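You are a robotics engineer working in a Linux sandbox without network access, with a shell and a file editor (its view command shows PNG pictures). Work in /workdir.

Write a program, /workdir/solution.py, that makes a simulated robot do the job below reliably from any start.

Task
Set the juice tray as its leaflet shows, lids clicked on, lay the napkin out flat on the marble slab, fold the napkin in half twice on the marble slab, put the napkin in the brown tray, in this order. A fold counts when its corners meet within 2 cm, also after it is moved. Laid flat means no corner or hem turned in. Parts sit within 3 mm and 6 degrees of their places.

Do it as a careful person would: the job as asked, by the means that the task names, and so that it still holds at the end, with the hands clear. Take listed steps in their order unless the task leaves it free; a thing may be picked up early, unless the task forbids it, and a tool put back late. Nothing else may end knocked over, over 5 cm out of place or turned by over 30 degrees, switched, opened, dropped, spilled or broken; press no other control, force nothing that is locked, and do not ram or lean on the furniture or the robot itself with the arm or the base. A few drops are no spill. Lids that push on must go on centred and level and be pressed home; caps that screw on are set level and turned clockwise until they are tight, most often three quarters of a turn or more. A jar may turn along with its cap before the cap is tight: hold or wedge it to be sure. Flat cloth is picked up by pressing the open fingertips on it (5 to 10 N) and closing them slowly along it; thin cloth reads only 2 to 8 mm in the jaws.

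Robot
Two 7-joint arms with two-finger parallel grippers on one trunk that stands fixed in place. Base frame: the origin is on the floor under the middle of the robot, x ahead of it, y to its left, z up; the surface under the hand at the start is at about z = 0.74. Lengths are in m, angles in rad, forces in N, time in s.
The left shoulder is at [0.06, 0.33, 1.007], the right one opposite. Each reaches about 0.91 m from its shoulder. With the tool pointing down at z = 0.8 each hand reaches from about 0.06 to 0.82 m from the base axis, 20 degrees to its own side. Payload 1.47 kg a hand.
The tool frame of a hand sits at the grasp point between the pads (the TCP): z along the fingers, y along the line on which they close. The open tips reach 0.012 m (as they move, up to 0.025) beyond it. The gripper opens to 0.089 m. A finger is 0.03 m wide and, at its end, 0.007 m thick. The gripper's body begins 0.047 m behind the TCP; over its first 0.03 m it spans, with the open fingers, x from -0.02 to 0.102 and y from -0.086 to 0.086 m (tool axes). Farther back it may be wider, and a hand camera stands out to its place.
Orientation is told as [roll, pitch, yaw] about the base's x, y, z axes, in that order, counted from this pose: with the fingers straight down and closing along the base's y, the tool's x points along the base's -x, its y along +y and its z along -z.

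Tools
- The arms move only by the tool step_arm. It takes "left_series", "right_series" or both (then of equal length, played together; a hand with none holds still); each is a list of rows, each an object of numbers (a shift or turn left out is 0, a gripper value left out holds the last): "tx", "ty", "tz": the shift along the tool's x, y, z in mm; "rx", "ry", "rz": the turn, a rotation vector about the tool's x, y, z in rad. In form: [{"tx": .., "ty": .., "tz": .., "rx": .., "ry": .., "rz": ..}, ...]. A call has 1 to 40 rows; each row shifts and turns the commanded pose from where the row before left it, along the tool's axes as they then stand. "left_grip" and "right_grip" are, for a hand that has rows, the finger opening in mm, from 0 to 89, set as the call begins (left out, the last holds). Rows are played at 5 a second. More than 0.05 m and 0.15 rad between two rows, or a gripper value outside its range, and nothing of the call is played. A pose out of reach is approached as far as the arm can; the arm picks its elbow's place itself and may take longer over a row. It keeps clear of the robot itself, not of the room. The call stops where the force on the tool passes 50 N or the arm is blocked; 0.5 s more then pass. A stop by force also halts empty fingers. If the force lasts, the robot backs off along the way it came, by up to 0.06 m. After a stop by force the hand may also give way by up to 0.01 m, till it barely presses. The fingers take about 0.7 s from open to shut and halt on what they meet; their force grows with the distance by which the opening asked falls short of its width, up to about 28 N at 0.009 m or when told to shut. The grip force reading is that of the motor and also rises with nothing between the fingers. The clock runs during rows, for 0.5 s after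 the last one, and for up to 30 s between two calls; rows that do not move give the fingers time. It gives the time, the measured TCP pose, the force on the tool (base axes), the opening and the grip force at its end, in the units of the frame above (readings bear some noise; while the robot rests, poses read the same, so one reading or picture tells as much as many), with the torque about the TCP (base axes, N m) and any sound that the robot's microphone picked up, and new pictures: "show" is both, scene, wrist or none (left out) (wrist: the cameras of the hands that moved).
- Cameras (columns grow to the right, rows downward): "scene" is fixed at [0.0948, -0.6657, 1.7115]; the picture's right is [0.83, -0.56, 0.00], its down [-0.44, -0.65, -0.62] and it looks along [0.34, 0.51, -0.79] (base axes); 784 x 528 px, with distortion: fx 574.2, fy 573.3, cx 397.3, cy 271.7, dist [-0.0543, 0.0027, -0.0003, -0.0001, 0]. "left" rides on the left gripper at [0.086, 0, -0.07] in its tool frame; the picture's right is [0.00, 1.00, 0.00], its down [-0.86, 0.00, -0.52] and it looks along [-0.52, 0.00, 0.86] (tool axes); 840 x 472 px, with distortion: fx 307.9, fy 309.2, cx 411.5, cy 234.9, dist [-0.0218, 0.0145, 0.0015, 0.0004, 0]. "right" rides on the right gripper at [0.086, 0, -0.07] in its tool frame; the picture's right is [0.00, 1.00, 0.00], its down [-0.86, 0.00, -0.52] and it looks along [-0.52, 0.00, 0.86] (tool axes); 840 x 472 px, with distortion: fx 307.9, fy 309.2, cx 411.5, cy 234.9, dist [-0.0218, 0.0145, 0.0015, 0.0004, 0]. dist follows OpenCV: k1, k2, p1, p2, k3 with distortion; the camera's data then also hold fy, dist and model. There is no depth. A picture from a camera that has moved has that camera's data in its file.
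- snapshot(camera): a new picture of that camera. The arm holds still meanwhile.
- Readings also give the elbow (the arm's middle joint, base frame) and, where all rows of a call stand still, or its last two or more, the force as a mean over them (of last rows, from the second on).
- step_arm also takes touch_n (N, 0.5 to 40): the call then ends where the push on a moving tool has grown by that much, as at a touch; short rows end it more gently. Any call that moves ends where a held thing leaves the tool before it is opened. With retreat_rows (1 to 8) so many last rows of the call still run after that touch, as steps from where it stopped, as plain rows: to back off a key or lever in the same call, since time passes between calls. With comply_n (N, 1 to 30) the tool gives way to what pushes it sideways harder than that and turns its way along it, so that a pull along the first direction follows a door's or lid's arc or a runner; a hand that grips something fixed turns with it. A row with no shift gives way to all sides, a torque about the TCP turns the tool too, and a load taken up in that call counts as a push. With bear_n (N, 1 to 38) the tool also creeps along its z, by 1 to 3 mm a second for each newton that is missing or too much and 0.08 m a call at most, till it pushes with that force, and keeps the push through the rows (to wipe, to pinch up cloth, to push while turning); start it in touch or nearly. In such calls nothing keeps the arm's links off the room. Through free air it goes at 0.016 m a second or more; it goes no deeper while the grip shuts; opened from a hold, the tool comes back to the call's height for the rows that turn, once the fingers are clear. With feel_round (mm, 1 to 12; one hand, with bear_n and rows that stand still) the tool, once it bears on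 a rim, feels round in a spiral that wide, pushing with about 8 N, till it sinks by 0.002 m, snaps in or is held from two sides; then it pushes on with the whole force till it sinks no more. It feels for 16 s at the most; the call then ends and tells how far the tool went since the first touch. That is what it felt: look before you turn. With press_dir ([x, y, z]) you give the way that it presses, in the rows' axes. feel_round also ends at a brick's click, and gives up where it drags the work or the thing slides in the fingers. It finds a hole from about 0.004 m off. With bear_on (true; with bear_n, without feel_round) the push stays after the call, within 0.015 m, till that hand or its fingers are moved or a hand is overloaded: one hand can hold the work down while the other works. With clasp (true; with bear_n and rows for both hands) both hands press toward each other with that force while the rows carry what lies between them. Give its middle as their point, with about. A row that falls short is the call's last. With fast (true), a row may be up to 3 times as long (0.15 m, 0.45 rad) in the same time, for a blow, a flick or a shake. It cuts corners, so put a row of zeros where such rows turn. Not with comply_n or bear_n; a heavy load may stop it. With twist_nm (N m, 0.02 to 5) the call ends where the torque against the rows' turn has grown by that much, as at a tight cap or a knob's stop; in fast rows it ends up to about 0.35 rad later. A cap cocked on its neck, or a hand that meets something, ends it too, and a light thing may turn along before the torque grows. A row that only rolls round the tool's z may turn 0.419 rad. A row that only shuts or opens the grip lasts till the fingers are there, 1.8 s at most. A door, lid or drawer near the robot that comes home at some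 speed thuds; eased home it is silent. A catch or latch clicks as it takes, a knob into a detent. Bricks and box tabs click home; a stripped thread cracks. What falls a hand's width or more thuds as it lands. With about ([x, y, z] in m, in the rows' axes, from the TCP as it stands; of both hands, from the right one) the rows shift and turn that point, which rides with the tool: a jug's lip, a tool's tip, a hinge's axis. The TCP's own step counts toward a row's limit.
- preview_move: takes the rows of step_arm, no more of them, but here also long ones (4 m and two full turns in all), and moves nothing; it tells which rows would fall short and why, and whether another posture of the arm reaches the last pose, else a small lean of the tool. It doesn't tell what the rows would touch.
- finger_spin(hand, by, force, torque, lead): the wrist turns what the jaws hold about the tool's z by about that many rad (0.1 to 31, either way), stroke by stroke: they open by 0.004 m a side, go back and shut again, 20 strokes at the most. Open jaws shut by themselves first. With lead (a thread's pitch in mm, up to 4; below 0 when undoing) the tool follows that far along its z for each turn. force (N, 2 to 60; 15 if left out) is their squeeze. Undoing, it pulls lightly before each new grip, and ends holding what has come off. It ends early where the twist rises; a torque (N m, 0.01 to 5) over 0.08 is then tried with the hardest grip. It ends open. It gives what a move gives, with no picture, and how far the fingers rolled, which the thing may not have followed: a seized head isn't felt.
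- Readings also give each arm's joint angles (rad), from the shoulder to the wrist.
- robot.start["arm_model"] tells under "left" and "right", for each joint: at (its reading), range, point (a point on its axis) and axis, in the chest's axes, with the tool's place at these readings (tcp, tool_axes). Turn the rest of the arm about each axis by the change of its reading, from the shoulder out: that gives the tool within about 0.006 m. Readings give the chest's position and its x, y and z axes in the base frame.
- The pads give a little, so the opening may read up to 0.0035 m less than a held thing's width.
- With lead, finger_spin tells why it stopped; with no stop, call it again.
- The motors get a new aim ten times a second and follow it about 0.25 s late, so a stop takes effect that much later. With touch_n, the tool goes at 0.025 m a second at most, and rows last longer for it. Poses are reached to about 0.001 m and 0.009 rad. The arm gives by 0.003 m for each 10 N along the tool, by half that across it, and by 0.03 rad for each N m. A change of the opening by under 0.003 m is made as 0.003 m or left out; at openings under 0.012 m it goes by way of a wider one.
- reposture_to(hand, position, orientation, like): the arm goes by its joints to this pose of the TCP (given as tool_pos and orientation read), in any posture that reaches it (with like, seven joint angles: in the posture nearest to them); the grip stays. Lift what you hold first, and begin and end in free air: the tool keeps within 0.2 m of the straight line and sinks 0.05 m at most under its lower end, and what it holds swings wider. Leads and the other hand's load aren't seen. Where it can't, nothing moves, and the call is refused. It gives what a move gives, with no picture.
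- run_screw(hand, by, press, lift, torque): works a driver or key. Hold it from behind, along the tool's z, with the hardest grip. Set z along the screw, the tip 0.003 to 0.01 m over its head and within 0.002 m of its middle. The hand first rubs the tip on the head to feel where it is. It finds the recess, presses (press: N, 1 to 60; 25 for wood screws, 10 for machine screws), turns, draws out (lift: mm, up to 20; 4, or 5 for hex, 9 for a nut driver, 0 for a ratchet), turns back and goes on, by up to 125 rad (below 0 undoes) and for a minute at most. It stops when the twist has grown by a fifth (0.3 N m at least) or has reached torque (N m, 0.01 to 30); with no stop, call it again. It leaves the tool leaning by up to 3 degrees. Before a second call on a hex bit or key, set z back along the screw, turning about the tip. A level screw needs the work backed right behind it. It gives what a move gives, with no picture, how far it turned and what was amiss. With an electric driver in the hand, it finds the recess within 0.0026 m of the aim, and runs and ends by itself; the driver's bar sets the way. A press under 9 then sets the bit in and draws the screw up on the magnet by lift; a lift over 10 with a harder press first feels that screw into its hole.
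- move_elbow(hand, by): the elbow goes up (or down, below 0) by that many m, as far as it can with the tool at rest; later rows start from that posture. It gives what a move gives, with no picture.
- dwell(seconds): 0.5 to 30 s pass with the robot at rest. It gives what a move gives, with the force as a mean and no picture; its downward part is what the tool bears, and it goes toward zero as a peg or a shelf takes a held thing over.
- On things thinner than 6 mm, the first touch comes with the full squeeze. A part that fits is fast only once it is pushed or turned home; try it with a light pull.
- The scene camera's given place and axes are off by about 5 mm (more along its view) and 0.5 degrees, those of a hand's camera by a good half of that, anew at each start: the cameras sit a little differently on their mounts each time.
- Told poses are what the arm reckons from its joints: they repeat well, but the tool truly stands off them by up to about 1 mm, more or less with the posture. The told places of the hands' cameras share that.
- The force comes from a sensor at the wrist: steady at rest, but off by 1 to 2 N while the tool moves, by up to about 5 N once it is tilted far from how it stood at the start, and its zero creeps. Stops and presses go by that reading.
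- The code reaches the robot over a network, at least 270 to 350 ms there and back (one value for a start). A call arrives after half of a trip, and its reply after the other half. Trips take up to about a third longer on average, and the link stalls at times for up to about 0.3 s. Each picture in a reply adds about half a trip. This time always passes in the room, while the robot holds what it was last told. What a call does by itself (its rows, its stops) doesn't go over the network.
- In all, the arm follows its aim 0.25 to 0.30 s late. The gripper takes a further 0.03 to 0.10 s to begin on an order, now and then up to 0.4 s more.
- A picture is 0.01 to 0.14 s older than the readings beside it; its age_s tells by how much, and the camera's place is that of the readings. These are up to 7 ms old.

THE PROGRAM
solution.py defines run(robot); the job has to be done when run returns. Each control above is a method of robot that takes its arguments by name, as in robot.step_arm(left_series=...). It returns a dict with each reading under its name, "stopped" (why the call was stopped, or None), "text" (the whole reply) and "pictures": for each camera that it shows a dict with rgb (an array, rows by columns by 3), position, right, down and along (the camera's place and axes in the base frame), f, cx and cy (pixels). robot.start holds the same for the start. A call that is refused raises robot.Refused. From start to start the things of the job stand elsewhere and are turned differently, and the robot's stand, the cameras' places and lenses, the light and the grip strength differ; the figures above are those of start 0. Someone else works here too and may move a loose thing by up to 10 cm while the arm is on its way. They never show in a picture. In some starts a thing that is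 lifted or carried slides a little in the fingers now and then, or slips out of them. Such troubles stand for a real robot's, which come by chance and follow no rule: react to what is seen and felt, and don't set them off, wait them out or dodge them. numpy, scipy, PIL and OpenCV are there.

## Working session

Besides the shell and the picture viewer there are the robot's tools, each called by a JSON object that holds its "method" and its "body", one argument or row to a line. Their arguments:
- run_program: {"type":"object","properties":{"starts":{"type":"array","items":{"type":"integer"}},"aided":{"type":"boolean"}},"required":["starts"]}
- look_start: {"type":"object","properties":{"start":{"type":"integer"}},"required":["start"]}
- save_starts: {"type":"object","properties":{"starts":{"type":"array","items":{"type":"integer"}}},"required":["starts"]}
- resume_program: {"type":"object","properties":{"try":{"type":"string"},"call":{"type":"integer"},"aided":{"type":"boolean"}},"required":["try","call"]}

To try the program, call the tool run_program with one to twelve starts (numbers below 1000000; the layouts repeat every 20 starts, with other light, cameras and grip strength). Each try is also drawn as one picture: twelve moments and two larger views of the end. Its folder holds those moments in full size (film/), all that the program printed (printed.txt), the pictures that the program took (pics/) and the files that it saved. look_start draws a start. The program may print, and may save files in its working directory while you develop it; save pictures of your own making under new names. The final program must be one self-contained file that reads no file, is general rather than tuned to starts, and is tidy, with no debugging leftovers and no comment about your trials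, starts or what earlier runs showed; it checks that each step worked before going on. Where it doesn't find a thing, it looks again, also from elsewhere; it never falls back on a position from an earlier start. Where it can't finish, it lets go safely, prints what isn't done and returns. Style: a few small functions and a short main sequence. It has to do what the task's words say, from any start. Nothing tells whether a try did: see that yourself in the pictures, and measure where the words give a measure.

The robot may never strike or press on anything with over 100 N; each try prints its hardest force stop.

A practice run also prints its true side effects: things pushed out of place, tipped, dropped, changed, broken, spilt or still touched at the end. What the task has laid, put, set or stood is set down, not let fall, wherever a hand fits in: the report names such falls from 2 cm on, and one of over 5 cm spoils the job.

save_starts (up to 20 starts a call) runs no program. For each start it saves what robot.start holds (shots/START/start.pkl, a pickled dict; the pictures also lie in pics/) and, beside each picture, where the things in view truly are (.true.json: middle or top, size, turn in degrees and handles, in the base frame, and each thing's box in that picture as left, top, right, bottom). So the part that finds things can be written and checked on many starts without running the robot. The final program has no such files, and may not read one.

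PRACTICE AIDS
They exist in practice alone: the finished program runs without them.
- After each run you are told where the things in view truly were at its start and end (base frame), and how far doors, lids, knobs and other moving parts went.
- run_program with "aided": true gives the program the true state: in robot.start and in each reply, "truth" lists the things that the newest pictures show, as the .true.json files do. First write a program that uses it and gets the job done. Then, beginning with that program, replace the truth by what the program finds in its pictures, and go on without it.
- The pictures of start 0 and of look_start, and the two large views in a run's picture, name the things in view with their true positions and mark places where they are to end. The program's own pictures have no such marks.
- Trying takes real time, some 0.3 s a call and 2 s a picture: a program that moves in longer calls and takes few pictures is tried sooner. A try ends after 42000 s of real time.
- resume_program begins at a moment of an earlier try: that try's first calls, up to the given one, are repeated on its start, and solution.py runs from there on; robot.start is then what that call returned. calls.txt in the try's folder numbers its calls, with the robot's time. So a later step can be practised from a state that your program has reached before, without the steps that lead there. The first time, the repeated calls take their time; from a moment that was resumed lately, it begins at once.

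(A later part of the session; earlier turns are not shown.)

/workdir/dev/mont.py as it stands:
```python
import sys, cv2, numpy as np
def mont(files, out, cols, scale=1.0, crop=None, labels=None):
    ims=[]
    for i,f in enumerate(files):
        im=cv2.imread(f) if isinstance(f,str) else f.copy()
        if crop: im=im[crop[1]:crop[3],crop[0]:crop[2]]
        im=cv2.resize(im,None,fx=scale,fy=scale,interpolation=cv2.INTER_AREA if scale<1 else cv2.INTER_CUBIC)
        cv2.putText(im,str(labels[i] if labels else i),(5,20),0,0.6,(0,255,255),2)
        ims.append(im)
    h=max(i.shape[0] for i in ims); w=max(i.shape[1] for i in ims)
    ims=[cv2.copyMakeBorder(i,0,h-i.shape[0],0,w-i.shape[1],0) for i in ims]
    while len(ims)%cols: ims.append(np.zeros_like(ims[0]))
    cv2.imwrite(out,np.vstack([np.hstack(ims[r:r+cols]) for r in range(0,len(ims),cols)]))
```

View /workdir/dev/m1.png

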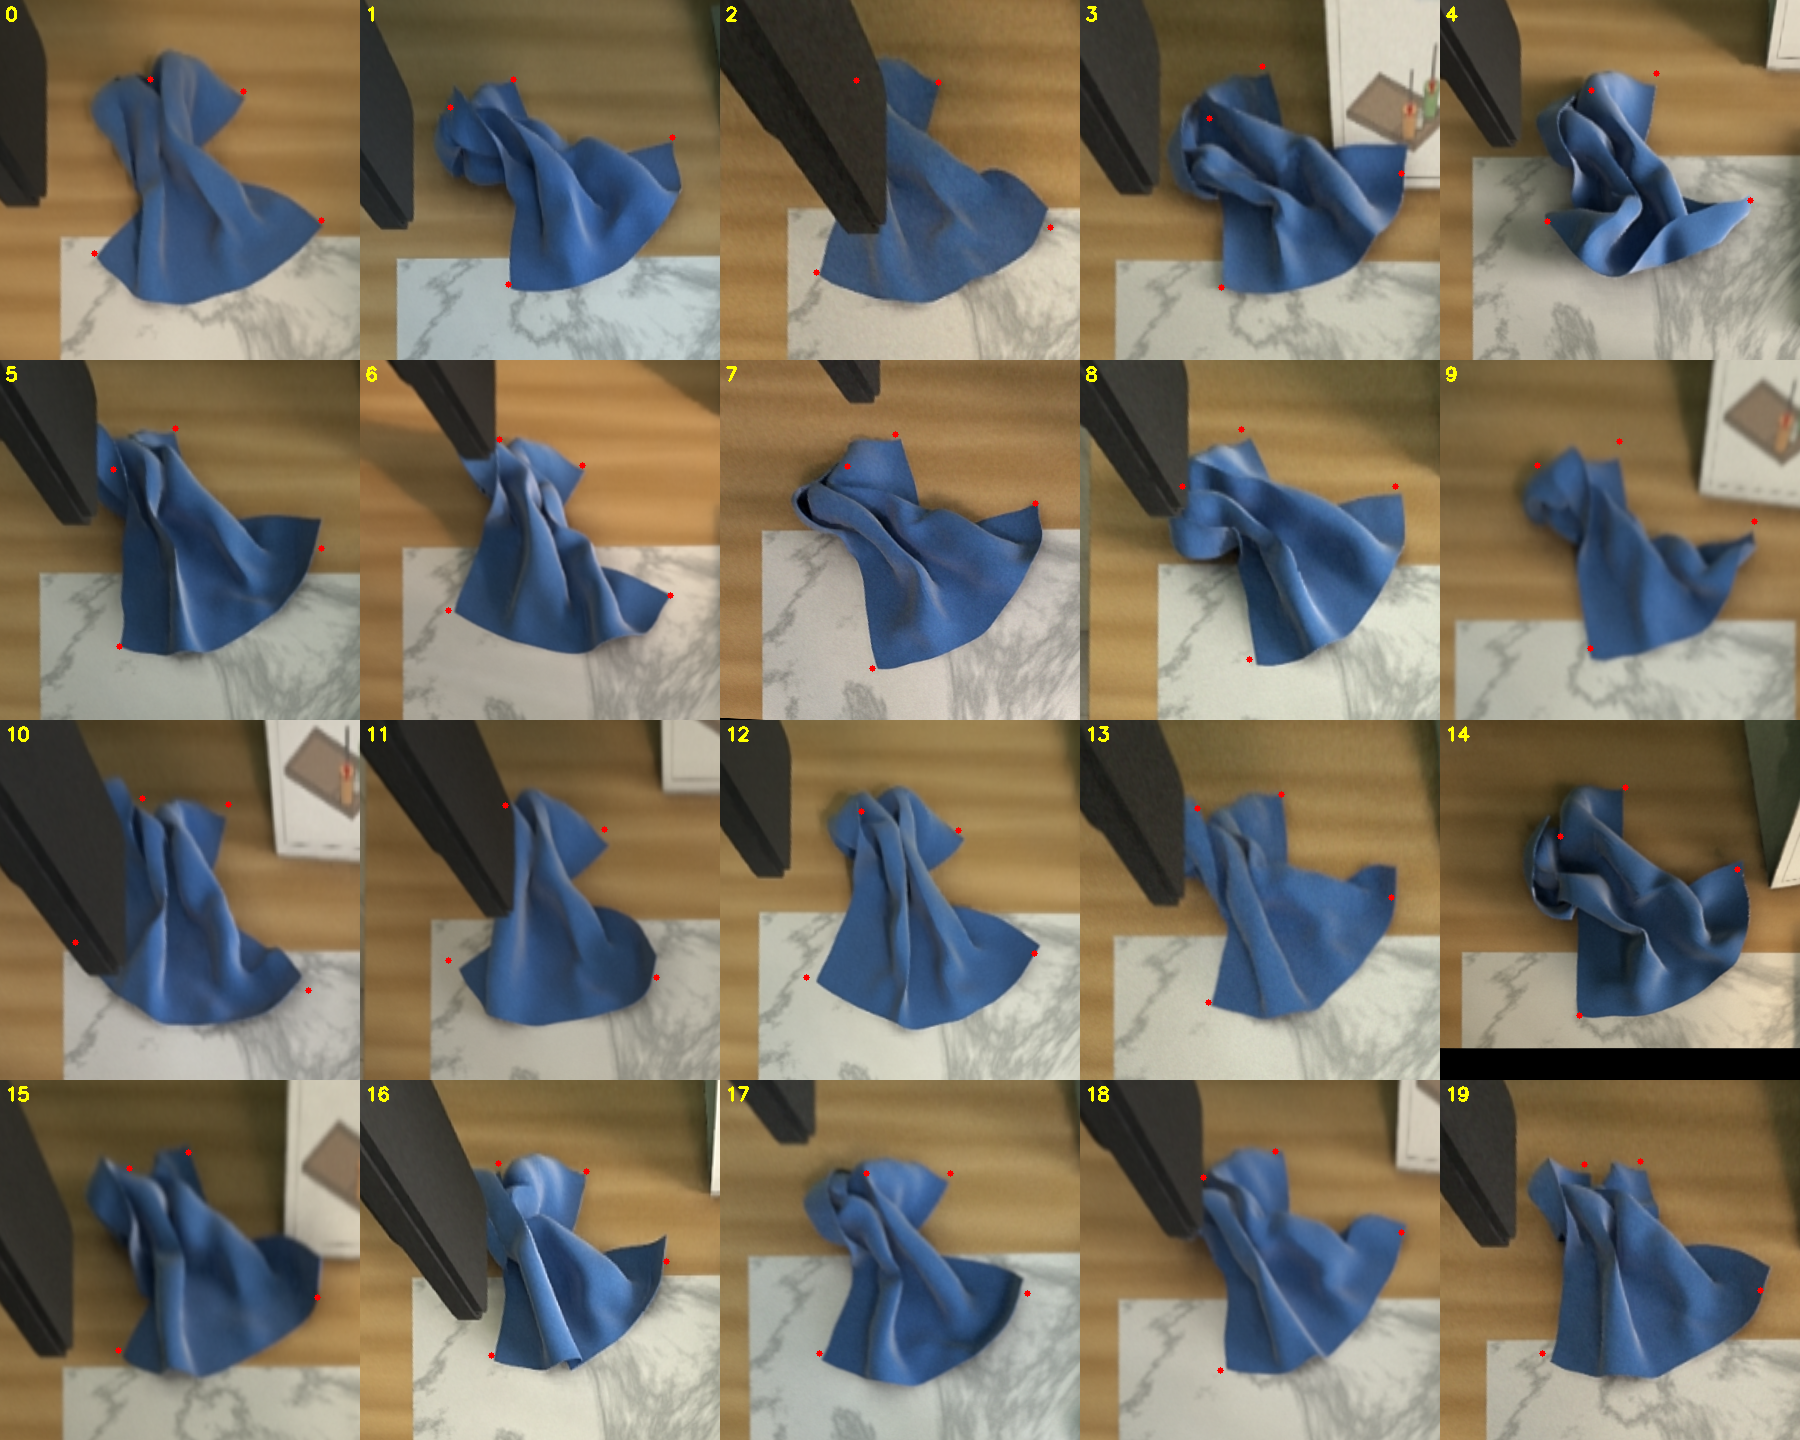

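```bash
cd /workdir; cat > dev/lib.py <<'E'
import numpy as np, os, sys, pickle, cv2, time
from scipy.spatial.transform import Rotation as Rot
np.set_printoptions(precision=4,suppress=True,linewidth=160)
R0=np.diag([-1.,1,-1])
def rpy(r=0,p=0,y=0): return Rot.from_euler('xyz',[r,p,y]).as_matrix()@R0
def down(yaw=0,lean=(0,0)):
    """tool z leaned toward the horizontal vector lean (rad)"""
    return Rot.from_rotvec([lean[1],-lean[0],0]).as_matrix()@rpy(0,0,yaw)
V=lambda *a: np.array(a,float)
class B:
    def __init__(s,robot):
        s.r=robot; s.st=robot.start; s.cmd={h:s.pose(h) for h in ('left','right')}; s.n=0; s.truth=s.st.get('truth')
    def pose(s,h): return np.array(s.st[h+'_tool_pos']), rpy(*s.st[h+'_orientation'])
    def thing(s,name): return [t for t in s.truth if t['name']==name]
    def take(s,st):
        s.st=st; s.n+=1
        if st.get('truth'): s.truth=st['truth']
    def move(s,paths,grip={},step=0.04,turn=0.13,hold=0,show='none',tag='',**kw):
        """paths: hand -> list of (p,R)"""
        rows={h:[] for h in paths}; cur={h:s.cmd[h] for h in paths}
        for k in range(len(next(iter(paths.values())))):
            d={}
            for h in paths:
                p,R=paths[h][k]; p=cur[h][0] if p is None else np.array(p,float); R=cur[h][1] if R is None else R
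                d[h]=(p-cur[h][0],Rot.from_matrix(cur[h][1].T@R).as_rotvec(),p,R)
            n=int(max(1,*[np.ceil(np.linalg.norm(v[0])/step-1e-6) for v in d.values()],*[np.ceil(np.linalg.norm(v[1])/turn) for v in d.values()]))
            for h in paths:
                Rc=cur[h][1]
                for i in range(n):
                    t=Rc.T@d[h][0]/n*1000; w=d[h][1]/n
                    rows[h].append(dict(tx=t[0],ty=t[1],tz=t[2],rx=w[0],ry=w[1],rz=w[2]))
                    Rc=Rc@Rot.from_rotvec(w).as_matrix()
                cur[h]=d[h][2:]
        for h in paths: rows[h]+=[dict(tx=0)]*hold
        N=len(rows[h])
        for i in range(0,N,40):
            a={h+'_series':rows[h][i:i+40] for h in paths}
            a.update({h+'_grip':g for h,g in grip.items()})
            s.take(s.r.step_arm(**a,show=show if i+40>=N else 'none',**kw))
            if s.st['stopped']: break
        out=f"[{s.n}] {tag} t={s.st['time']}"
        for h in paths:
            p1,R1=s.pose(h); e=p1-cur[h][0]; er=Rot.from_matrix(cur[h][1].T@R1).as_rotvec()
            out+=f" | {h[0]} p={p1} e={np.round(e*1000,1)} er={np.round(er,3)} F={s.st[h+'_force']} w={s.st[h+'_grip_width']} gf={s.st[h+'_grasp_force']}"
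            s.cmd[h]=cur[h] if not(s.st['stopped'] or kw or np.linalg.norm(e)>0.005 or np.linalg.norm(er)>0.03) else (p1,R1 if np.linalg.norm(er)>0.03 else cur[h][1])
        extra={k:v for k,v in s.st.items() if k not in ('text','truth','pictures','time','stopped') and not k.startswith(('left_','right_','chest'))}
        print(out, s.st['stopped'] or '', extra or '')
        return s.st
    def go(s,h,p=None,R=None,grip=None,**kw):
        return s.move({h:[(p,R)]},{} if grip is None else {h:grip},**kw)
    def by(s,h,d,**kw): return s.go(h,s.cmd[h][0]+d,**kw)
    def snap(s,cam,name=None):
        r=s.r.snapshot(camera=cam); s.n+=1
        if r.get('truth'): s.truth=r['truth']
        p=r['pictures'][cam]
        if name: cv2.imwrite(name+'.png',p['rgb'][...,::-1]); import json; json.dump({k:(v.tolist() if hasattr(v,'tolist') else v) for k,v in p.items() if k!='rgb'},open(name+'.json','w'))
        return p
    def repost(s,h,p,ori,like=None):
        s.take(s.r.reposture_to(hand=h,position=list(map(float,p)),orientation=list(map(float,ori)),**({'like':like} if like else {})))
        s.cmd[h]=(np.array(p,float),rpy(*ori)); print(f'[{s.n}] repost',h,s.st[h+'_tool_pos'],s.st[h+'_joint angles'],s.st['time'])
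    def nap(s):
        n=s.thing('napkin')[0]; print('   napkin',n['own_corners'],'open',n['lies_open'],'top',n['top_z'],{k:v for k,v in n.items() if k not in('name','own_corners','lies_open','top_z','corners','box')}); return np.array(n['own_corners'])
E
cat > solution.py <<'E'
import sys; sys.path.insert(0,'/workdir/dev')
from lib import *
def run(robot):
    b=B(robot); t0=time.time()
    oc=b.nap()
    A=oc[3]; 
    u=(oc[2]-A); u[2]=0; u/=np.linalg.norm(u)
    c=np.array(b.thing('napkin')[0]['centre'])-A; c[2]=0; c/=np.linalg.norm(c)
    P=A+0.03*c
    R=down(0.6)
    b.go('left',V(P[0],P[1],0.80),R,grip=35,show='wrist')
    b.go('left',hold=2)
    b.go('left',V(P[0],P[1],0.775))
    b.go('left',V(P[0],P[1],0.745),touch_n=4,step=0.004,show='wrist')
    b.go('left',hold=3,bear_n=7)
    b.go('left',hold=6,bear_n=7,grip=0,show='both')
    b.nap()
    b.by('left',V(0,0,0.03),show='both',step=0.01)
    b.nap()
    b.go('left',V(0.36,0.27,0.80),show='both',step=0.02)
    b.nap()
    b.go('left',V(0.36,0.27,1.05),show='both',step=0.02)
    b.nap()
    print(time.time()-t0)
E
```

```text
(no output)
```

{"method": "run_program", "body": {
  "starts": [7],
  "aided": true
}}

```text
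start 7: the program ran to its end; ended at 24 s after 9 calls; force stops 0; side effects: blue napkin is still touched; picture: runs/003_start7/film.png
truly, at the start (base frame, m): white spice shaker middle [0.487, -0.423, 0.767], turned 169.0 degrees; green juice cup middle [0.209, -0.042, 0.782], turned 42.0 degrees; steel straw middle [0.387, -0.398, 0.82], turned -82.0 degrees; orange juice cup middle [0.252, -0.136, 0.782], turned -69.0 degrees; steel straw middle [0.431, -0.392, 0.82], turned -82.0 degrees; green cup lid middle [0.287, -0.329, 0.754], turned -74.0 degrees; orange cup lid middle [0.235, -0.245, 0.754], turned -88.0 degrees; napkin middle [0.519, 0.201, 0.755], its own corners [[0.593, 0.254, 0.757], [0.625, 0.206, 0.741], [0.556, 0.066, 0.747], [0.391, 0.229, 0.741]], 41% lying open; marble slab top [0.365, 0.175, 0.74], turned -90.0 degrees; brown tray top [0.445, -0.135, 0.746], turned -90.0 degrees; brown tray middle [0.445, -0.19, 0.751], turned -90.0 degrees; steel straw holder middle [0.409, -0.395, 0.762], turned -82.0 degrees; leaflet middle [0.707, -0.221, 0.873], turned -83.0 degrees; green pusher middle [0.42, -0.51, 0.781], turned -90.0 degrees; black pulp beaker middle [0.255, -0.472, 0.767], turned -90.0 degrees; green froth sieve middle [0.34, -0.505, 0.752], turned -90.0 degrees
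truly, at the end (base frame, m): white spice shaker middle [0.487, -0.423, 0.767], turned 169.0 degrees; green juice cup middle [0.209, -0.042, 0.782], turned 42.0 degrees; steel straw middle [0.387, -0.398, 0.82], turned -82.0 degrees; orange juice cup middle [0.252, -0.136, 0.782], turned -69.0 degrees; steel straw middle [0.431, -0.392, 0.82], turned -82.0 degrees; green cup lid middle [0.287, -0.329, 0.754], turned -74.0 degrees; orange cup lid middle [0.235, -0.245, 0.754], turned -88.0 degrees; napkin middle [0.363, 0.266, 0.868], its own corners [[0.418, 0.272, 0.817], [0.43, 0.242, 0.741], [0.296, 0.292, 0.817], [0.339, 0.268, 1.015]], 20% lying open; marble slab top [0.365, 0.175, 0.74], turned -90.0 degrees; brown tray top [0.445, -0.135, 0.746], turned -90.0 degrees; brown tray middle [0.445, -0.19, 0.751], turned -90.0 degrees; steel straw holder middle [0.409, -0.395, 0.762], turned -82.0 degrees; leaflet middle [0.707, -0.221, 0.873], turned -83.0 degrees; green pusher middle [0.42, -0.51, 0.781], turned -90.0 degrees; black pulp beaker middle [0.255, -0.472, 0.767], turned -90.0 degrees; green froth sieve middle [0.34, -0.505, 0.752], turned -90.0 degrees
tool's z of": [0.698, -5.236]}
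[2]  t=3.8 | l p=[0.42   0.2225 0.8005] e=[-0.3 -0.1  0.5] er=[0.003 0.    0.004] F=[0.4, -0.4, -0.1] w=0.0349 gf=0.1  {"left joints allow a turn about the tool's z of": [0.698, -5.236]}
[3]  t=4.9 | l p=[0.4205 0.2223 0.7755] e=[ 0.2 -0.3  0.5] er=[0.002 0.    0.004] F=[-0.3, -0.3, -0.1] w=0.0349 gf=0.1  {"left joints allow a turn about the tool's z of": [0.698, -5.411]}
[4]  t=6.7 | l p=[0.4204 0.222  0.7663] e=[ 0.1 -0.6 21.3] er=[0.003 0.    0.004] F=[0.2, -0.3, 0.9] w=0.0349 gf=0.2 stopped in row 5 (left hand): the force on the tool changed by as much as was asked; the commanded pose now lies on the row's line, as far along as the tool got {"left joints allow a turn about the tool's z of": [0.873, -5.411], 'stopped in row 5 (left hand)': "the force on the tool changed by as much as was asked; the commanded pose now lies on the row's line, as far along as the tool got"}
[5]  t=8.6 | l p=[0.4213 0.2219 0.7661] e=[ 0.9 -0.1 -0.2] er=[0.005 0.    0.004] F=[-1.2, 0.2, 6.5] w=0.0353 gf=0.0  {"left joints allow a turn about the tool's z of": [0.873, -6.109]}
[6]  t=15.6 | l p=[0.4216 0.2217 0.7664] e=[ 0.3 -0.2  0.3] er=[ 0.007 -0.002  0.001] F=[-0.2, -0.8, 8.1] w=0.0027 gf=2.6  {"left joints allow a turn about the tool's z of": [0.873, -6.109]}
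   napkin [[0.589, 0.253, 0.76], [0.625, 0.206, 0.741], [0.554, 0.068, 0.757], [0.4, 0.219, 0.741]] open 0.41 top 0.787 {'centre': [0.516, 0.204, 0.754]}
[7]  t=17.5 | l p=[0.4194 0.2224 0.793 ] e=[-2.2  0.7 -3.4] er=[0.004 0.002 0.001] F=[0.3, 0.0, -0.2] w=0.0021 gf=24.4  {"left joints allow a turn about the tool's z of": [0.698, -5.236]}
   napkin [[0.589, 0.253, 0.761], [0.625, 0.206, 0.741], [0.552, 0.07, 0.761], [0.4, 0.219, 0.762]] open 0.41 top 0.786 {'centre': [0.514, 0.205, 0.756]}
[8]  t=19.5 | l p=[0.3583 0.2711 0.7962] e=[-1.7  1.1 -3.8] er=[0.005 0.002 0.001] F=[0.0, -0.4, -0.1] w=0.0021 gf=25.6  {"left joints allow a turn about the tool's z of": [0.873, -6.109]}
   napkin [[0.557, 0.26, 0.776], [0.624, 0.216, 0.741], [0.446, 0.055, 0.741], [0.339, 0.268, 0.765]] open 0.59 top 0.789 {'centre': [0.477, 0.225, 0.755]}
[9]  t=23.3 | l p=[0.3582 0.2707 1.0456] e=[-1.8  0.7 -4.4] er=[0.004 0.002 0.001] F=[0.3, -0.3, -0.3] w=0.0021 gf=24.9  {"left joints allow a turn about the tool's z of": [2.269, -6.283]}
   napkin [[0.388, 0.249, 0.821], [0.43, 0.238, 0.741], [0.258, 0.276, 0.822], [0.339, 0.268, 1.015]] open 0.19 top 1.039 {'centre': [0.362, 0.259, 0.868]}
136.15642714500427
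```

```bash
cd /workdir/dev; cat > pics.py <<'E'
import sys,glob,os
from mont import mont
d=sorted(glob.glob('/workdir/runs/'+sys.argv[1]+'*'))[-1]
pat=sys.argv[2] if len(sys.argv)>2 else 'pics/*.png'
fs=[]
for p in pat.split(','): fs+=sorted(glob.glob(d+'/'+p))
if len(sys.argv)>5: fs=eval('fs['+sys.argv[5]+']')
print(d,[os.path.basename(f) for f in fs])
mont(fs,'/workdir/dev/m1.png',int(sys.argv[3]) if len(sys.argv)>3 else 3,float(sys.argv[4]) if len(sys.argv)>4 else 0.6,labels=[os.path.basename(f)[:-4] for f in fs])
E
python3 pics.py 003 'pics/*.png' 3 0.7 3:
```

```text
/workdir/runs/003_start7 ['001_left.png', '004_left.png', '007_left.png', '007_scene.png', '008_left.png', '008_scene.png', '009_left.png', '009_scene.png', '010_left.png', '010_scene.png']
```

View /workdir/dev/m1.png

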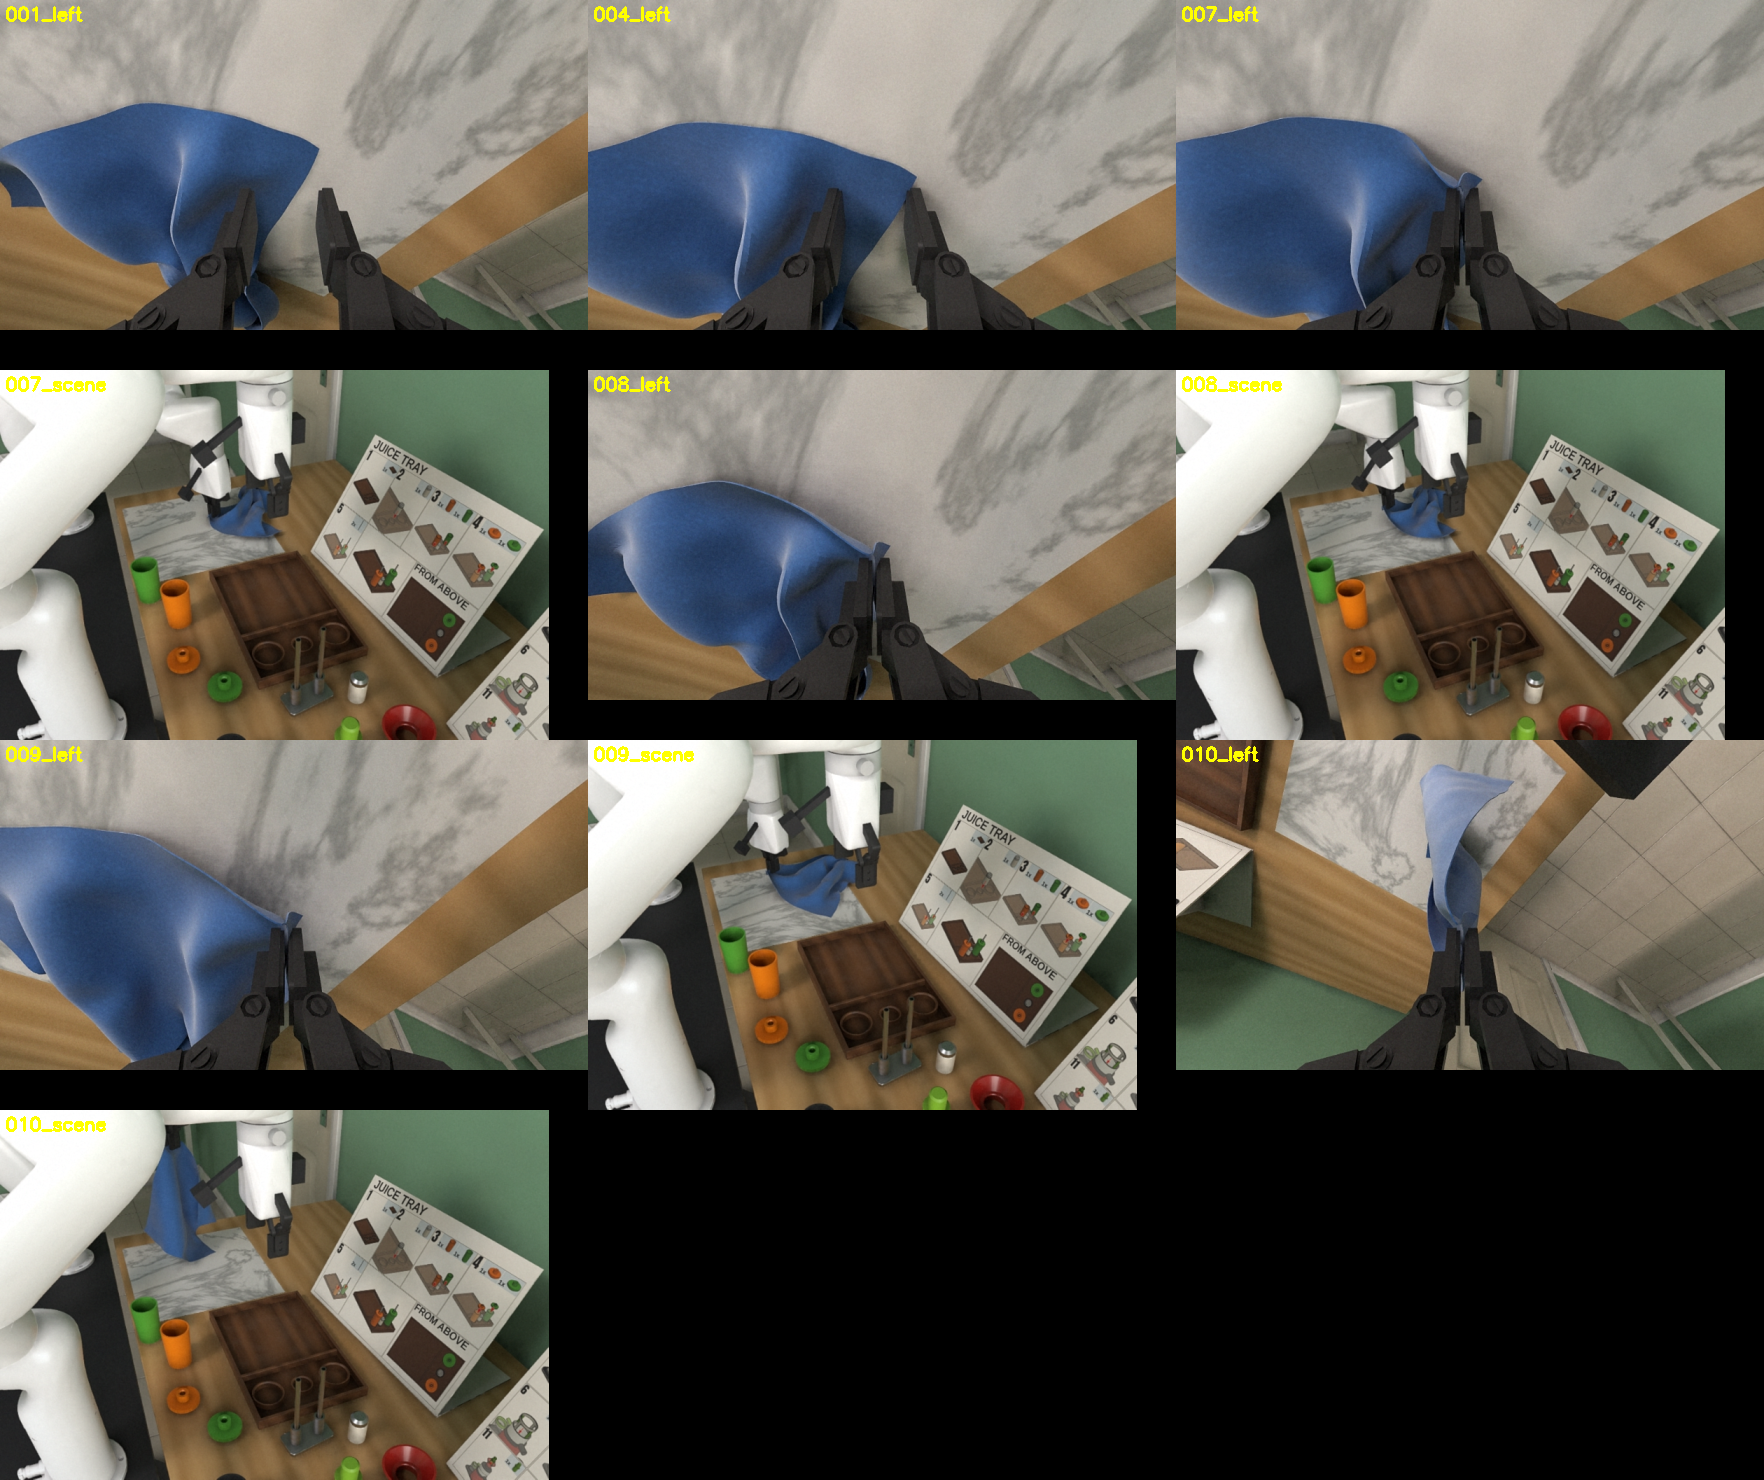

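```bash
cd /workdir; python3 - <<'E'
s=open('dev/lib.py').read()
s=s.replace("""        extra={k:v for k,v in s.st.items() if k not in ('text','truth','pictures','time','stopped') and not k.startswith(('left_','right_','chest'))}
        print(out, s.st['stopped'] or '', extra or '')""","""        extra={k:v for k,v in s.st.items() if k not in ('text','truth','pictures','time','stopped') and not k.startswith(('left_','right_','chest','left joints','right joints','stopped in'))}
        print(out, (s.st['stopped'] or '')[:90], extra or '', f'wall {time.time()-s.t0:.0f}')""")
s=s.replace("s.n=0;","s.n=0; s.t0=time.time();")
s+='''
    def sync(s,*hs):
        for h in hs: s.cmd[h]=(s.pose(h)[0],s.cmd[h][1])
    def pinch(s,tg,w=35,f=7,show='none'):
        """tg: hand -> (tip point, R)"""
        tcp={h:(V(p[0],p[1],0.741)-0.025*R[:,2],R) for h,(p,R) in tg.items()}
        s.move({h:[(p+V(0,0,0.05),R),(p+V(0,0,0.004),R)] for h,(p,R) in tcp.items()},{h:w for h in tg},tag='above')
        s.move({h:[(None,None)] for h in tg},hold=1,bear_n=f,tag='bear',show=show)
        s.move({h:[(None,None)] for h in tg},{h:0 for h in tg},hold=0,bear_n=f,tag='shut')
        s.move({h:[(None,None)] for h in tg},{h:0 for h in tg},hold=0,tag='shut2')
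        s.move({h:[(s.cmd[h][0]+V(0,0,0.02),None)] for h in tg},step=0.01,tag='lift',show=show); s.sync(*tg)
'''
open('dev/lib.py','w').write(s)
E
cat > solution.py <<'E'
import sys; sys.path.insert(0,'/workdir/dev')
from lib import *
def flat(v): v=V(v[0],v[1],0); return v/np.linalg.norm(v)
def run(robot):
    b=B(robot)
    S=V(*b.thing('marble slab')[0]['top'])
    b.repost('right',[0.30,-0.15,1.0],[0,0,1.57],like=[0.5,0,0,1.9,0,1.4,2.2])
    oc=b.nap(); A=oc[3]
    u=flat(oc[2]-A); c=flat(V(*b.thing('napkin')[0]['centre'])-A)
    b.pinch({'left':(A+0.025*c,down(0.6))})
    b.go('left',S+V(-0.14,0.06,0.06),step=0.02,show='wrist')
    oc=b.nap(); Bc=oc[2]; c=flat(V(*b.thing('napkin')[0]['centre'])-Bc)
    yaw=(np.arctan2(c[1],c[0])-np.pi/2-0.9)%np.pi+0.9; print('yaw',yaw)
    b.go('left',S+V(-0.14,0.06,0.06),down(0))
    P=Bc+0.025*c
    b.go('right',V(P[0],P[1],0.92),down(yaw),show='wrist')
    b.pinch({'right':(P,down(yaw))},show='wrist')
    b.nap()
    x=S[0]+0.05
    b.move({'left':[(V(x,S[1]+0.095,1.03),down(0.6))],'right':[(V(x,S[1]-0.095,1.03),down(yaw))]},step=0.02,hold=3,show='both')
    b.nap()
E
```

```text
(no output)
```

{"method": "run_program", "body": {
  "starts": [7,2],
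  "aided": true
}}

```text
start 7: the program ran to its end; ended at 41 s after 15 calls; force stops 0; side effects: blue napkin is still touched; picture: runs/004_start7/film.png
truly, at the start (base frame, m): white spice shaker middle [0.487, -0.423, 0.767], turned 169.0 degrees; green juice cup middle [0.209, -0.042, 0.782], turned 42.0 degrees; steel straw middle [0.387, -0.398, 0.82], turned -82.0 degrees; orange juice cup middle [0.252, -0.136, 0.782], turned -69.0 degrees; steel straw middle [0.431, -0.392, 0.82], turned -82.0 degrees; green cup lid middle [0.287, -0.329, 0.754], turned -74.0 degrees; orange cup lid middle [0.235, -0.245, 0.754], turned -88.0 degrees; napkin middle [0.519, 0.201, 0.755], its own corners [[0.593, 0.254, 0.757], [0.625, 0.206, 0.741], [0.556, 0.066, 0.747], [0.391, 0.229, 0.741]], 41% lying open; marble slab top [0.365, 0.175, 0.74], turned -90.0 degrees; brown tray top [0.445, -0.135, 0.746], turned -90.0 degrees; brown tray middle [0.445, -0.19, 0.751], turned -90.0 degrees; steel straw holder middle [0.409, -0.395, 0.762], turned -82.0 degrees; leaflet middle [0.707, -0.221, 0.873], turned -83.0 degrees; green pusher middle [0.42, -0.51, 0.781], turned -90.0 degrees; black pulp beaker middle [0.255, -0.472, 0.767], turned -90.0 degrees; green froth sieve middle [0.34, -0.505, 0.752], turned -90.0 degrees
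truly, at the end (base frame, m): white spice shaker middle [0.487, -0.423, 0.767], turned 169.0 degrees; green juice cup middle [0.209, -0.042, 0.782], turned 42.0 degrees; steel straw middle [0.387, -0.398, 0.82], turned -82.0 degrees; orange juice cup middle [0.252, -0.136, 0.782], turned -69.0 degrees; steel straw middle [0.431, -0.392, 0.82], turned -82.0 degrees; green cup lid middle [0.287, -0.329, 0.754], turned -74.0 degrees; orange cup lid middle [0.235, -0.245, 0.754], turned -88.0 degrees; napkin middle [0.412, 0.176, 0.894], its own corners [[0.453, 0.31, 0.777], [0.411, 0.054, 0.764], [0.386, 0.084, 1.005], [0.401, 0.261, 1.007]], 21% lying open; marble slab top [0.365, 0.175, 0.74], turned -90.0 degrees; brown tray top [0.445, -0.135, 0.746], turned -90.0 degrees; brown tray middle [0.445, -0.19, 0.751], turned -90.0 degrees
0.201, 0.755]}
[2] above t=8.8 | l p=[0.4152 0.2232 0.7702] e=[-0.2 -0.5  0.2] er=[-0.002  0.003  0.001] F=[0.1, -0.2, -0.2] w=0.0349 gf=0.0   wall 16
[3] bear t=10.1 | l p=[0.4158 0.2227 0.7661] e=[ 0.4 -1.  -3.9] er=[0.002 0.002 0.003] F=[-0.4, -0.6, 3.3] w=0.0349 gf=0.4   wall 23
[4] shut t=16.0 | l p=[0.4174 0.2229 0.7665] e=[1.6 0.2 0.4] er=[ 0.004 -0.004  0.003] F=[0.4, -1.0, 5.8] w=0.0057 gf=3.0   wall 68
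[5] shut2 t=17.0 | l p=[0.4174 0.2229 0.7665] e=[0. 0. 0.] er=[ 0.003 -0.004  0.005] F=[0.5, -1.0, 5.4] w=0.0057 gf=2.7   wall 76
[6] lift t=18.9 | l p=[0.4154 0.2237 0.7831] e=[-2.   0.8 -3.4] er=[ 0.003 -0.004  0.005] F=[0.8, -0.1, -0.1] w=0.0021 gf=24.7   wall 91
[7]  t=22.3 | l p=[0.2239 0.2346 0.8003] e=[-1.1 -0.4  0.3] er=[ 0.     0.002 -0.002] F=[0.3, 0.1, 0.2] w=0.0021 gf=25.1   wall 117
   napkin [[0.43, 0.351, 0.741], [0.542, 0.215, 0.743], [0.341, 0.035, 0.741], [0.21, 0.226, 0.776]] open 0.77 top 0.79 {'centre': [0.364, 0.217, 0.748]}
yaw 3.0158853948233424
[8]  t=24.4 | l p=[0.2246 0.2346 0.8002] e=[-0.4 -0.4  0.2] er=[0.002 0.002 0.002] F=[0.1, 0.1, -0.2] w=0.0021 gf=24.7   wall 131
[9]  t=27.8 | r p=[0.3439 0.0599 0.9192] e=[-0.2  0.1 -0.8] er=[ 0.    -0.003  0.003] F=[-0.1, 0.0, -0.1] w=0.0888 gf=0.0   wall 157
[10] above t=29.8 | r p=[0.3441 0.0598 0.7692] e=[-0.  -0.  -0.8] er=[-0.003 -0.002  0.003] F=[-0.1, 0.1, -0.6] w=0.0349 gf=0.0   wall 174
[11] bear t=31.1 | r p=[0.3442 0.0607 0.7655] e=[ 0.1  0.9 -4.5] er=[0.004 0.004 0.002] F=[-0.7, -0.4, 3.7] w=0.0353 gf=0.1   wall 189
[12] shut t=33.0 | r p=[0.3448 0.0613 0.7659] e=[0.6 0.6 0.4] er=[-0.     0.004  0.002] F=[-1.0, -0.2, 7.0] w=0.0017 gf=25.1   wall 203
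[13] shut2 t=34.1 | r p=[0.3448 0.0612 0.7659] e=[ 0.  -0.1  0. ] er=[-0.     0.004  0.002] F=[-1.1, -0.1, 7.1] w=0.0017 gf=25.1   wall 213
[14] lift t=35.4 | r p=[0.344  0.0599 0.7815] e=[-0.8 -1.4 -4.4] er=[-0.     0.004  0.002] F=[-0.2, 0.3, -0.1] w=0.0017 gf=24.7   wall 225
   napkin [[0.421, 0.347, 0.741], [0.526, 0.181, 0.743], [0.317, 0.064, 0.757], [0.209, 0.235, 0.776]] open 0.74 top 0.79 {'centre': [0.351, 0.204, 0.75]}
[15]  t=40.3 | l p=[0.4146 0.2699 1.031 ] e=[-0.4 -0.1  1. ] er=[0.002 0.002 0.003] F=[-0.2, -0.2, -0.4] w=0.0021 gf=24.5 | r p=[0.4138 0.0798 1.0296] e=[-1.2 -0.2 -0.4] er=[-0.     0.004  0.002] F=[-0.2, 0.0, -0.3] w=0.0017 gf=24.6   wall 270
   napkin [[0.455, 0.309, 0.777], [0.411, 0.054, 0.763], [0.386, 0.084, 1.005], [0.401, 0.261, 1.007]] open 0.21 top 1.023 {'centre': [0.412, 0.176, 0.894]}

start 2: the program ran to its end; ended at 34 s after 15 calls; force stops 0; side effects: blue napkin is still touched; picture: runs/004_start2/film.png
truly, at the start (base frame, m): white spice shaker middle [0.531, -0.29, 0.767], turned -88.0 degrees; green juice cup middle [0.402, -0.131, 0.782], turned -83.0 degrees; steel straw middle [0.618, -0.294, 0.82], turned -103.0 degrees; orange juice cup middle [0.4, 0.089, 0.783], turned -121.0 degrees; steel straw middle [0.661, -0.303, 0.82], turned -103.0 degrees; green cup lid middle [0.428, -0.217, 0.754], turned -95.0 degrees; orange cup lid middle [0.401, -0.297, 0.754], turned 176.0 degrees; napkin middle [0.708, 0.332, 0.756], its own corners [[0.807, 0.376, 0.754], [0.805, 0.294, 0.744], [0.66, 0.182, 0.764], [0.615, 0.416, 0.741]], 44% lying open; marble slab top [0.515, 0.275, 0.74], turned -90.0 degrees; brown tray top [0.595, -0.035, 0.746], turned -90.0 degrees; clear juicing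 bowl middle [0.43, -0.6, 0.767], turned -90.0 degrees; white wiper cage middle [0.42, -0.755, 0.771], turned -70.0 degrees; clear shot beaker middle [0.405, -0.457, 0.767], turned -90.0 degrees; orange shaft seal middle [0.505, -0.485, 0.746], turned -90.0 degrees; black pulp beaker middle [0.405, -0.372, 0.767], turned -90.0 degrees; red juicer base middle [0.615, -0.635, 0.805], turned -90.0 degrees
truly, at the end (base frame, m): white spice shaker middle [0.531, -0.29, 0.767], turned -88.0 degrees; green juice cup middle [0.402, -0.131, 0.782], turned -83.0 degrees; steel straw middle [0.618, -0.294, 0.82], turned -103.0 degrees; orange juice cup middle [0.4, 0.089, 0.783], turned -121.0 degrees; steel straw middle [0.661, -0.303, 0.82], turned -103.0 degrees; green cup lid middle [0.428, -0.217, 0.754], turned -95.0 degrees; orange cup lid middle [0.401, -0.297, 0.754], turned 176.0 degrees; napkin middle [0.54, 0.282, 0.834], its own corners [[0.557, 0.444, 0.742], [0.637, 0.187, 0.741], [0.518, 0.176, 0.927], [0.508, 0.362, 0.939]], 39% lying open; marble slab top [0.515, 0.275, 0.74], turned -90.0 degrees; brown tray top [0.595, -0.035, 0.746], turned -90.0 degrees; brown tray middle [0.595, -0.09, 0.751], turned -90.0 degrees; leaflet middle [0.862, -0.088, 0.873], turned -89.0 degrees
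0.0343 gf=0.1   wall 13
[3] bear t=7.9 | l p=[0.6346 0.3988 0.7658] e=[ 1.  -0.4 -4.2] er=[ 0.    -0.002  0.003] F=[-0.8, -0.4, 3.7] w=0.0343 gf=0.6   wall 18
[4] shut t=10.1 | l p=[0.6355 0.3991 0.766 ] e=[0.9 0.3 0.2] er=[ 0.006 -0.002  0.003] F=[-0.4, 0.3, 6.4] w=0.0019 gf=27.6   wall 31
[5] shut2 t=11.2 | l p=[0.6355 0.3991 0.766 ] e=[0. 0. 0.] er=[ 0.006 -0.002  0.003] F=[-0.4, 0.3, 6.5] w=0.0019 gf=27.8   wall 38
[6] lift t=12.5 | l p=[0.6338 0.3985 0.7811] e=[-1.7 -0.6 -4.9] er=[-0.002  0.002  0.002] F=[0.0, -0.1, -0.2] w=0.0019 gf=28.4   wall 47
[7]  t=16.2 | l p=[0.375  0.3355 0.8   ] e=[0.  0.5 0. ] er=[-0.002  0.002  0.003] F=[0.1, -0.2, -0.1] w=0.0019 gf=28.1   wall 71
   napkin [[0.524, 0.508, 0.741], [0.69, 0.328, 0.741], [0.497, 0.138, 0.741], [0.366, 0.335, 0.765]] open 0.86 top 0.79 {'centre': [0.506, 0.328, 0.747]}
yaw 3.0942596128232265
[8]  t=18.4 | l p=[0.3755 0.3353 0.8005] e=[0.5 0.3 0.5] er=[-0.002 -0.     0.001] F=[0.1, -0.3, 0.2] w=0.0019 gf=28.0   wall 86
[9]  t=21.7 | r p=[0.4981 0.1642 0.9208] e=[-0.1  1.2  0.8] er=[ 0.005 -0.002  0.   ] F=[0.0, 0.1, 0.4] w=0.0888 gf=0.2   wall 111
[10] above t=23.9 | r p=[0.498  0.1634 0.7691] e=[-0.2  0.4 -0.9] er=[ 0.    -0.003  0.001] F=[-0.2, 0.0, 0.0] w=0.0351 gf=0.1   wall 122
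[11] bear t=25.2 | r p=[0.4982 0.1633 0.7652] e=[ 0.   0.3 -4.8] er=[ 0.003 -0.002  0.001] F=[-0.4, -0.7, 2.9] w=0.0351 gf=0.1   wall 132
[12] shut t=27.1 | r p=[0.4986 0.1644 0.7653] e=[0.4 1.1 0.1] er=[0.01  0.002 0.001] F=[-0.7, -0.2, 7.0] w=0.0016 gf=28.3   wall 143
[13] shut2 t=28.3 | r p=[0.4986 0.1644 0.7653] e=[0. 0. 0.] er=[0.01  0.002 0.001] F=[-0.7, -0.2, 6.9] w=0.0016 gf=27.7   wall 151
[14] lift t=29.6 | r p=[0.4977 0.1624 0.7801] e=[-0.9 -2.  -5.2] er=[ 0.002 -0.005  0.   ] F=[-0.3, -0.1, -0.4] w=0.0016 gf=28.2   wall 160
   napkin [[0.517, 0.503, 0.741], [0.678, 0.289, 0.741], [0.474, 0.165, 0.756], [0.368, 0.341, 0.766]] open 0.84 top 0.79 {'centre': [0.495, 0.313, 0.748]}
[15]  t=33.1 | l p=[0.5174 0.3615 0.9732] e=[-47.6  -8.5 -56.8] er=[0.002 0.003 0.15 ] F=[-0.1, -0.2, -0.3] w=0.0019 gf=28.0 | r p=[0.542  0.1736 0.9513] e=[-23.   -6.4 -78.7] er=[0.002 0.005 0.   ] F=[-0.4, 0.0, -0.4] w=0.0016 gf=27.7  {'right hand out of reach, approached as far as the arm can': 'row 12 (row 12: the arm is stretched; short by 0.017 m and 0.0 rad)'} wall 187
   napkin [[0.557, 0.444, 0.743], [0.637, 0.187, 0.741], [0.518, 0.176, 0.927], [0.508, 0.363, 0.938]] open 0.39 top 0.963 {'centre': [0.539, 0.282, 0.834]}
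```

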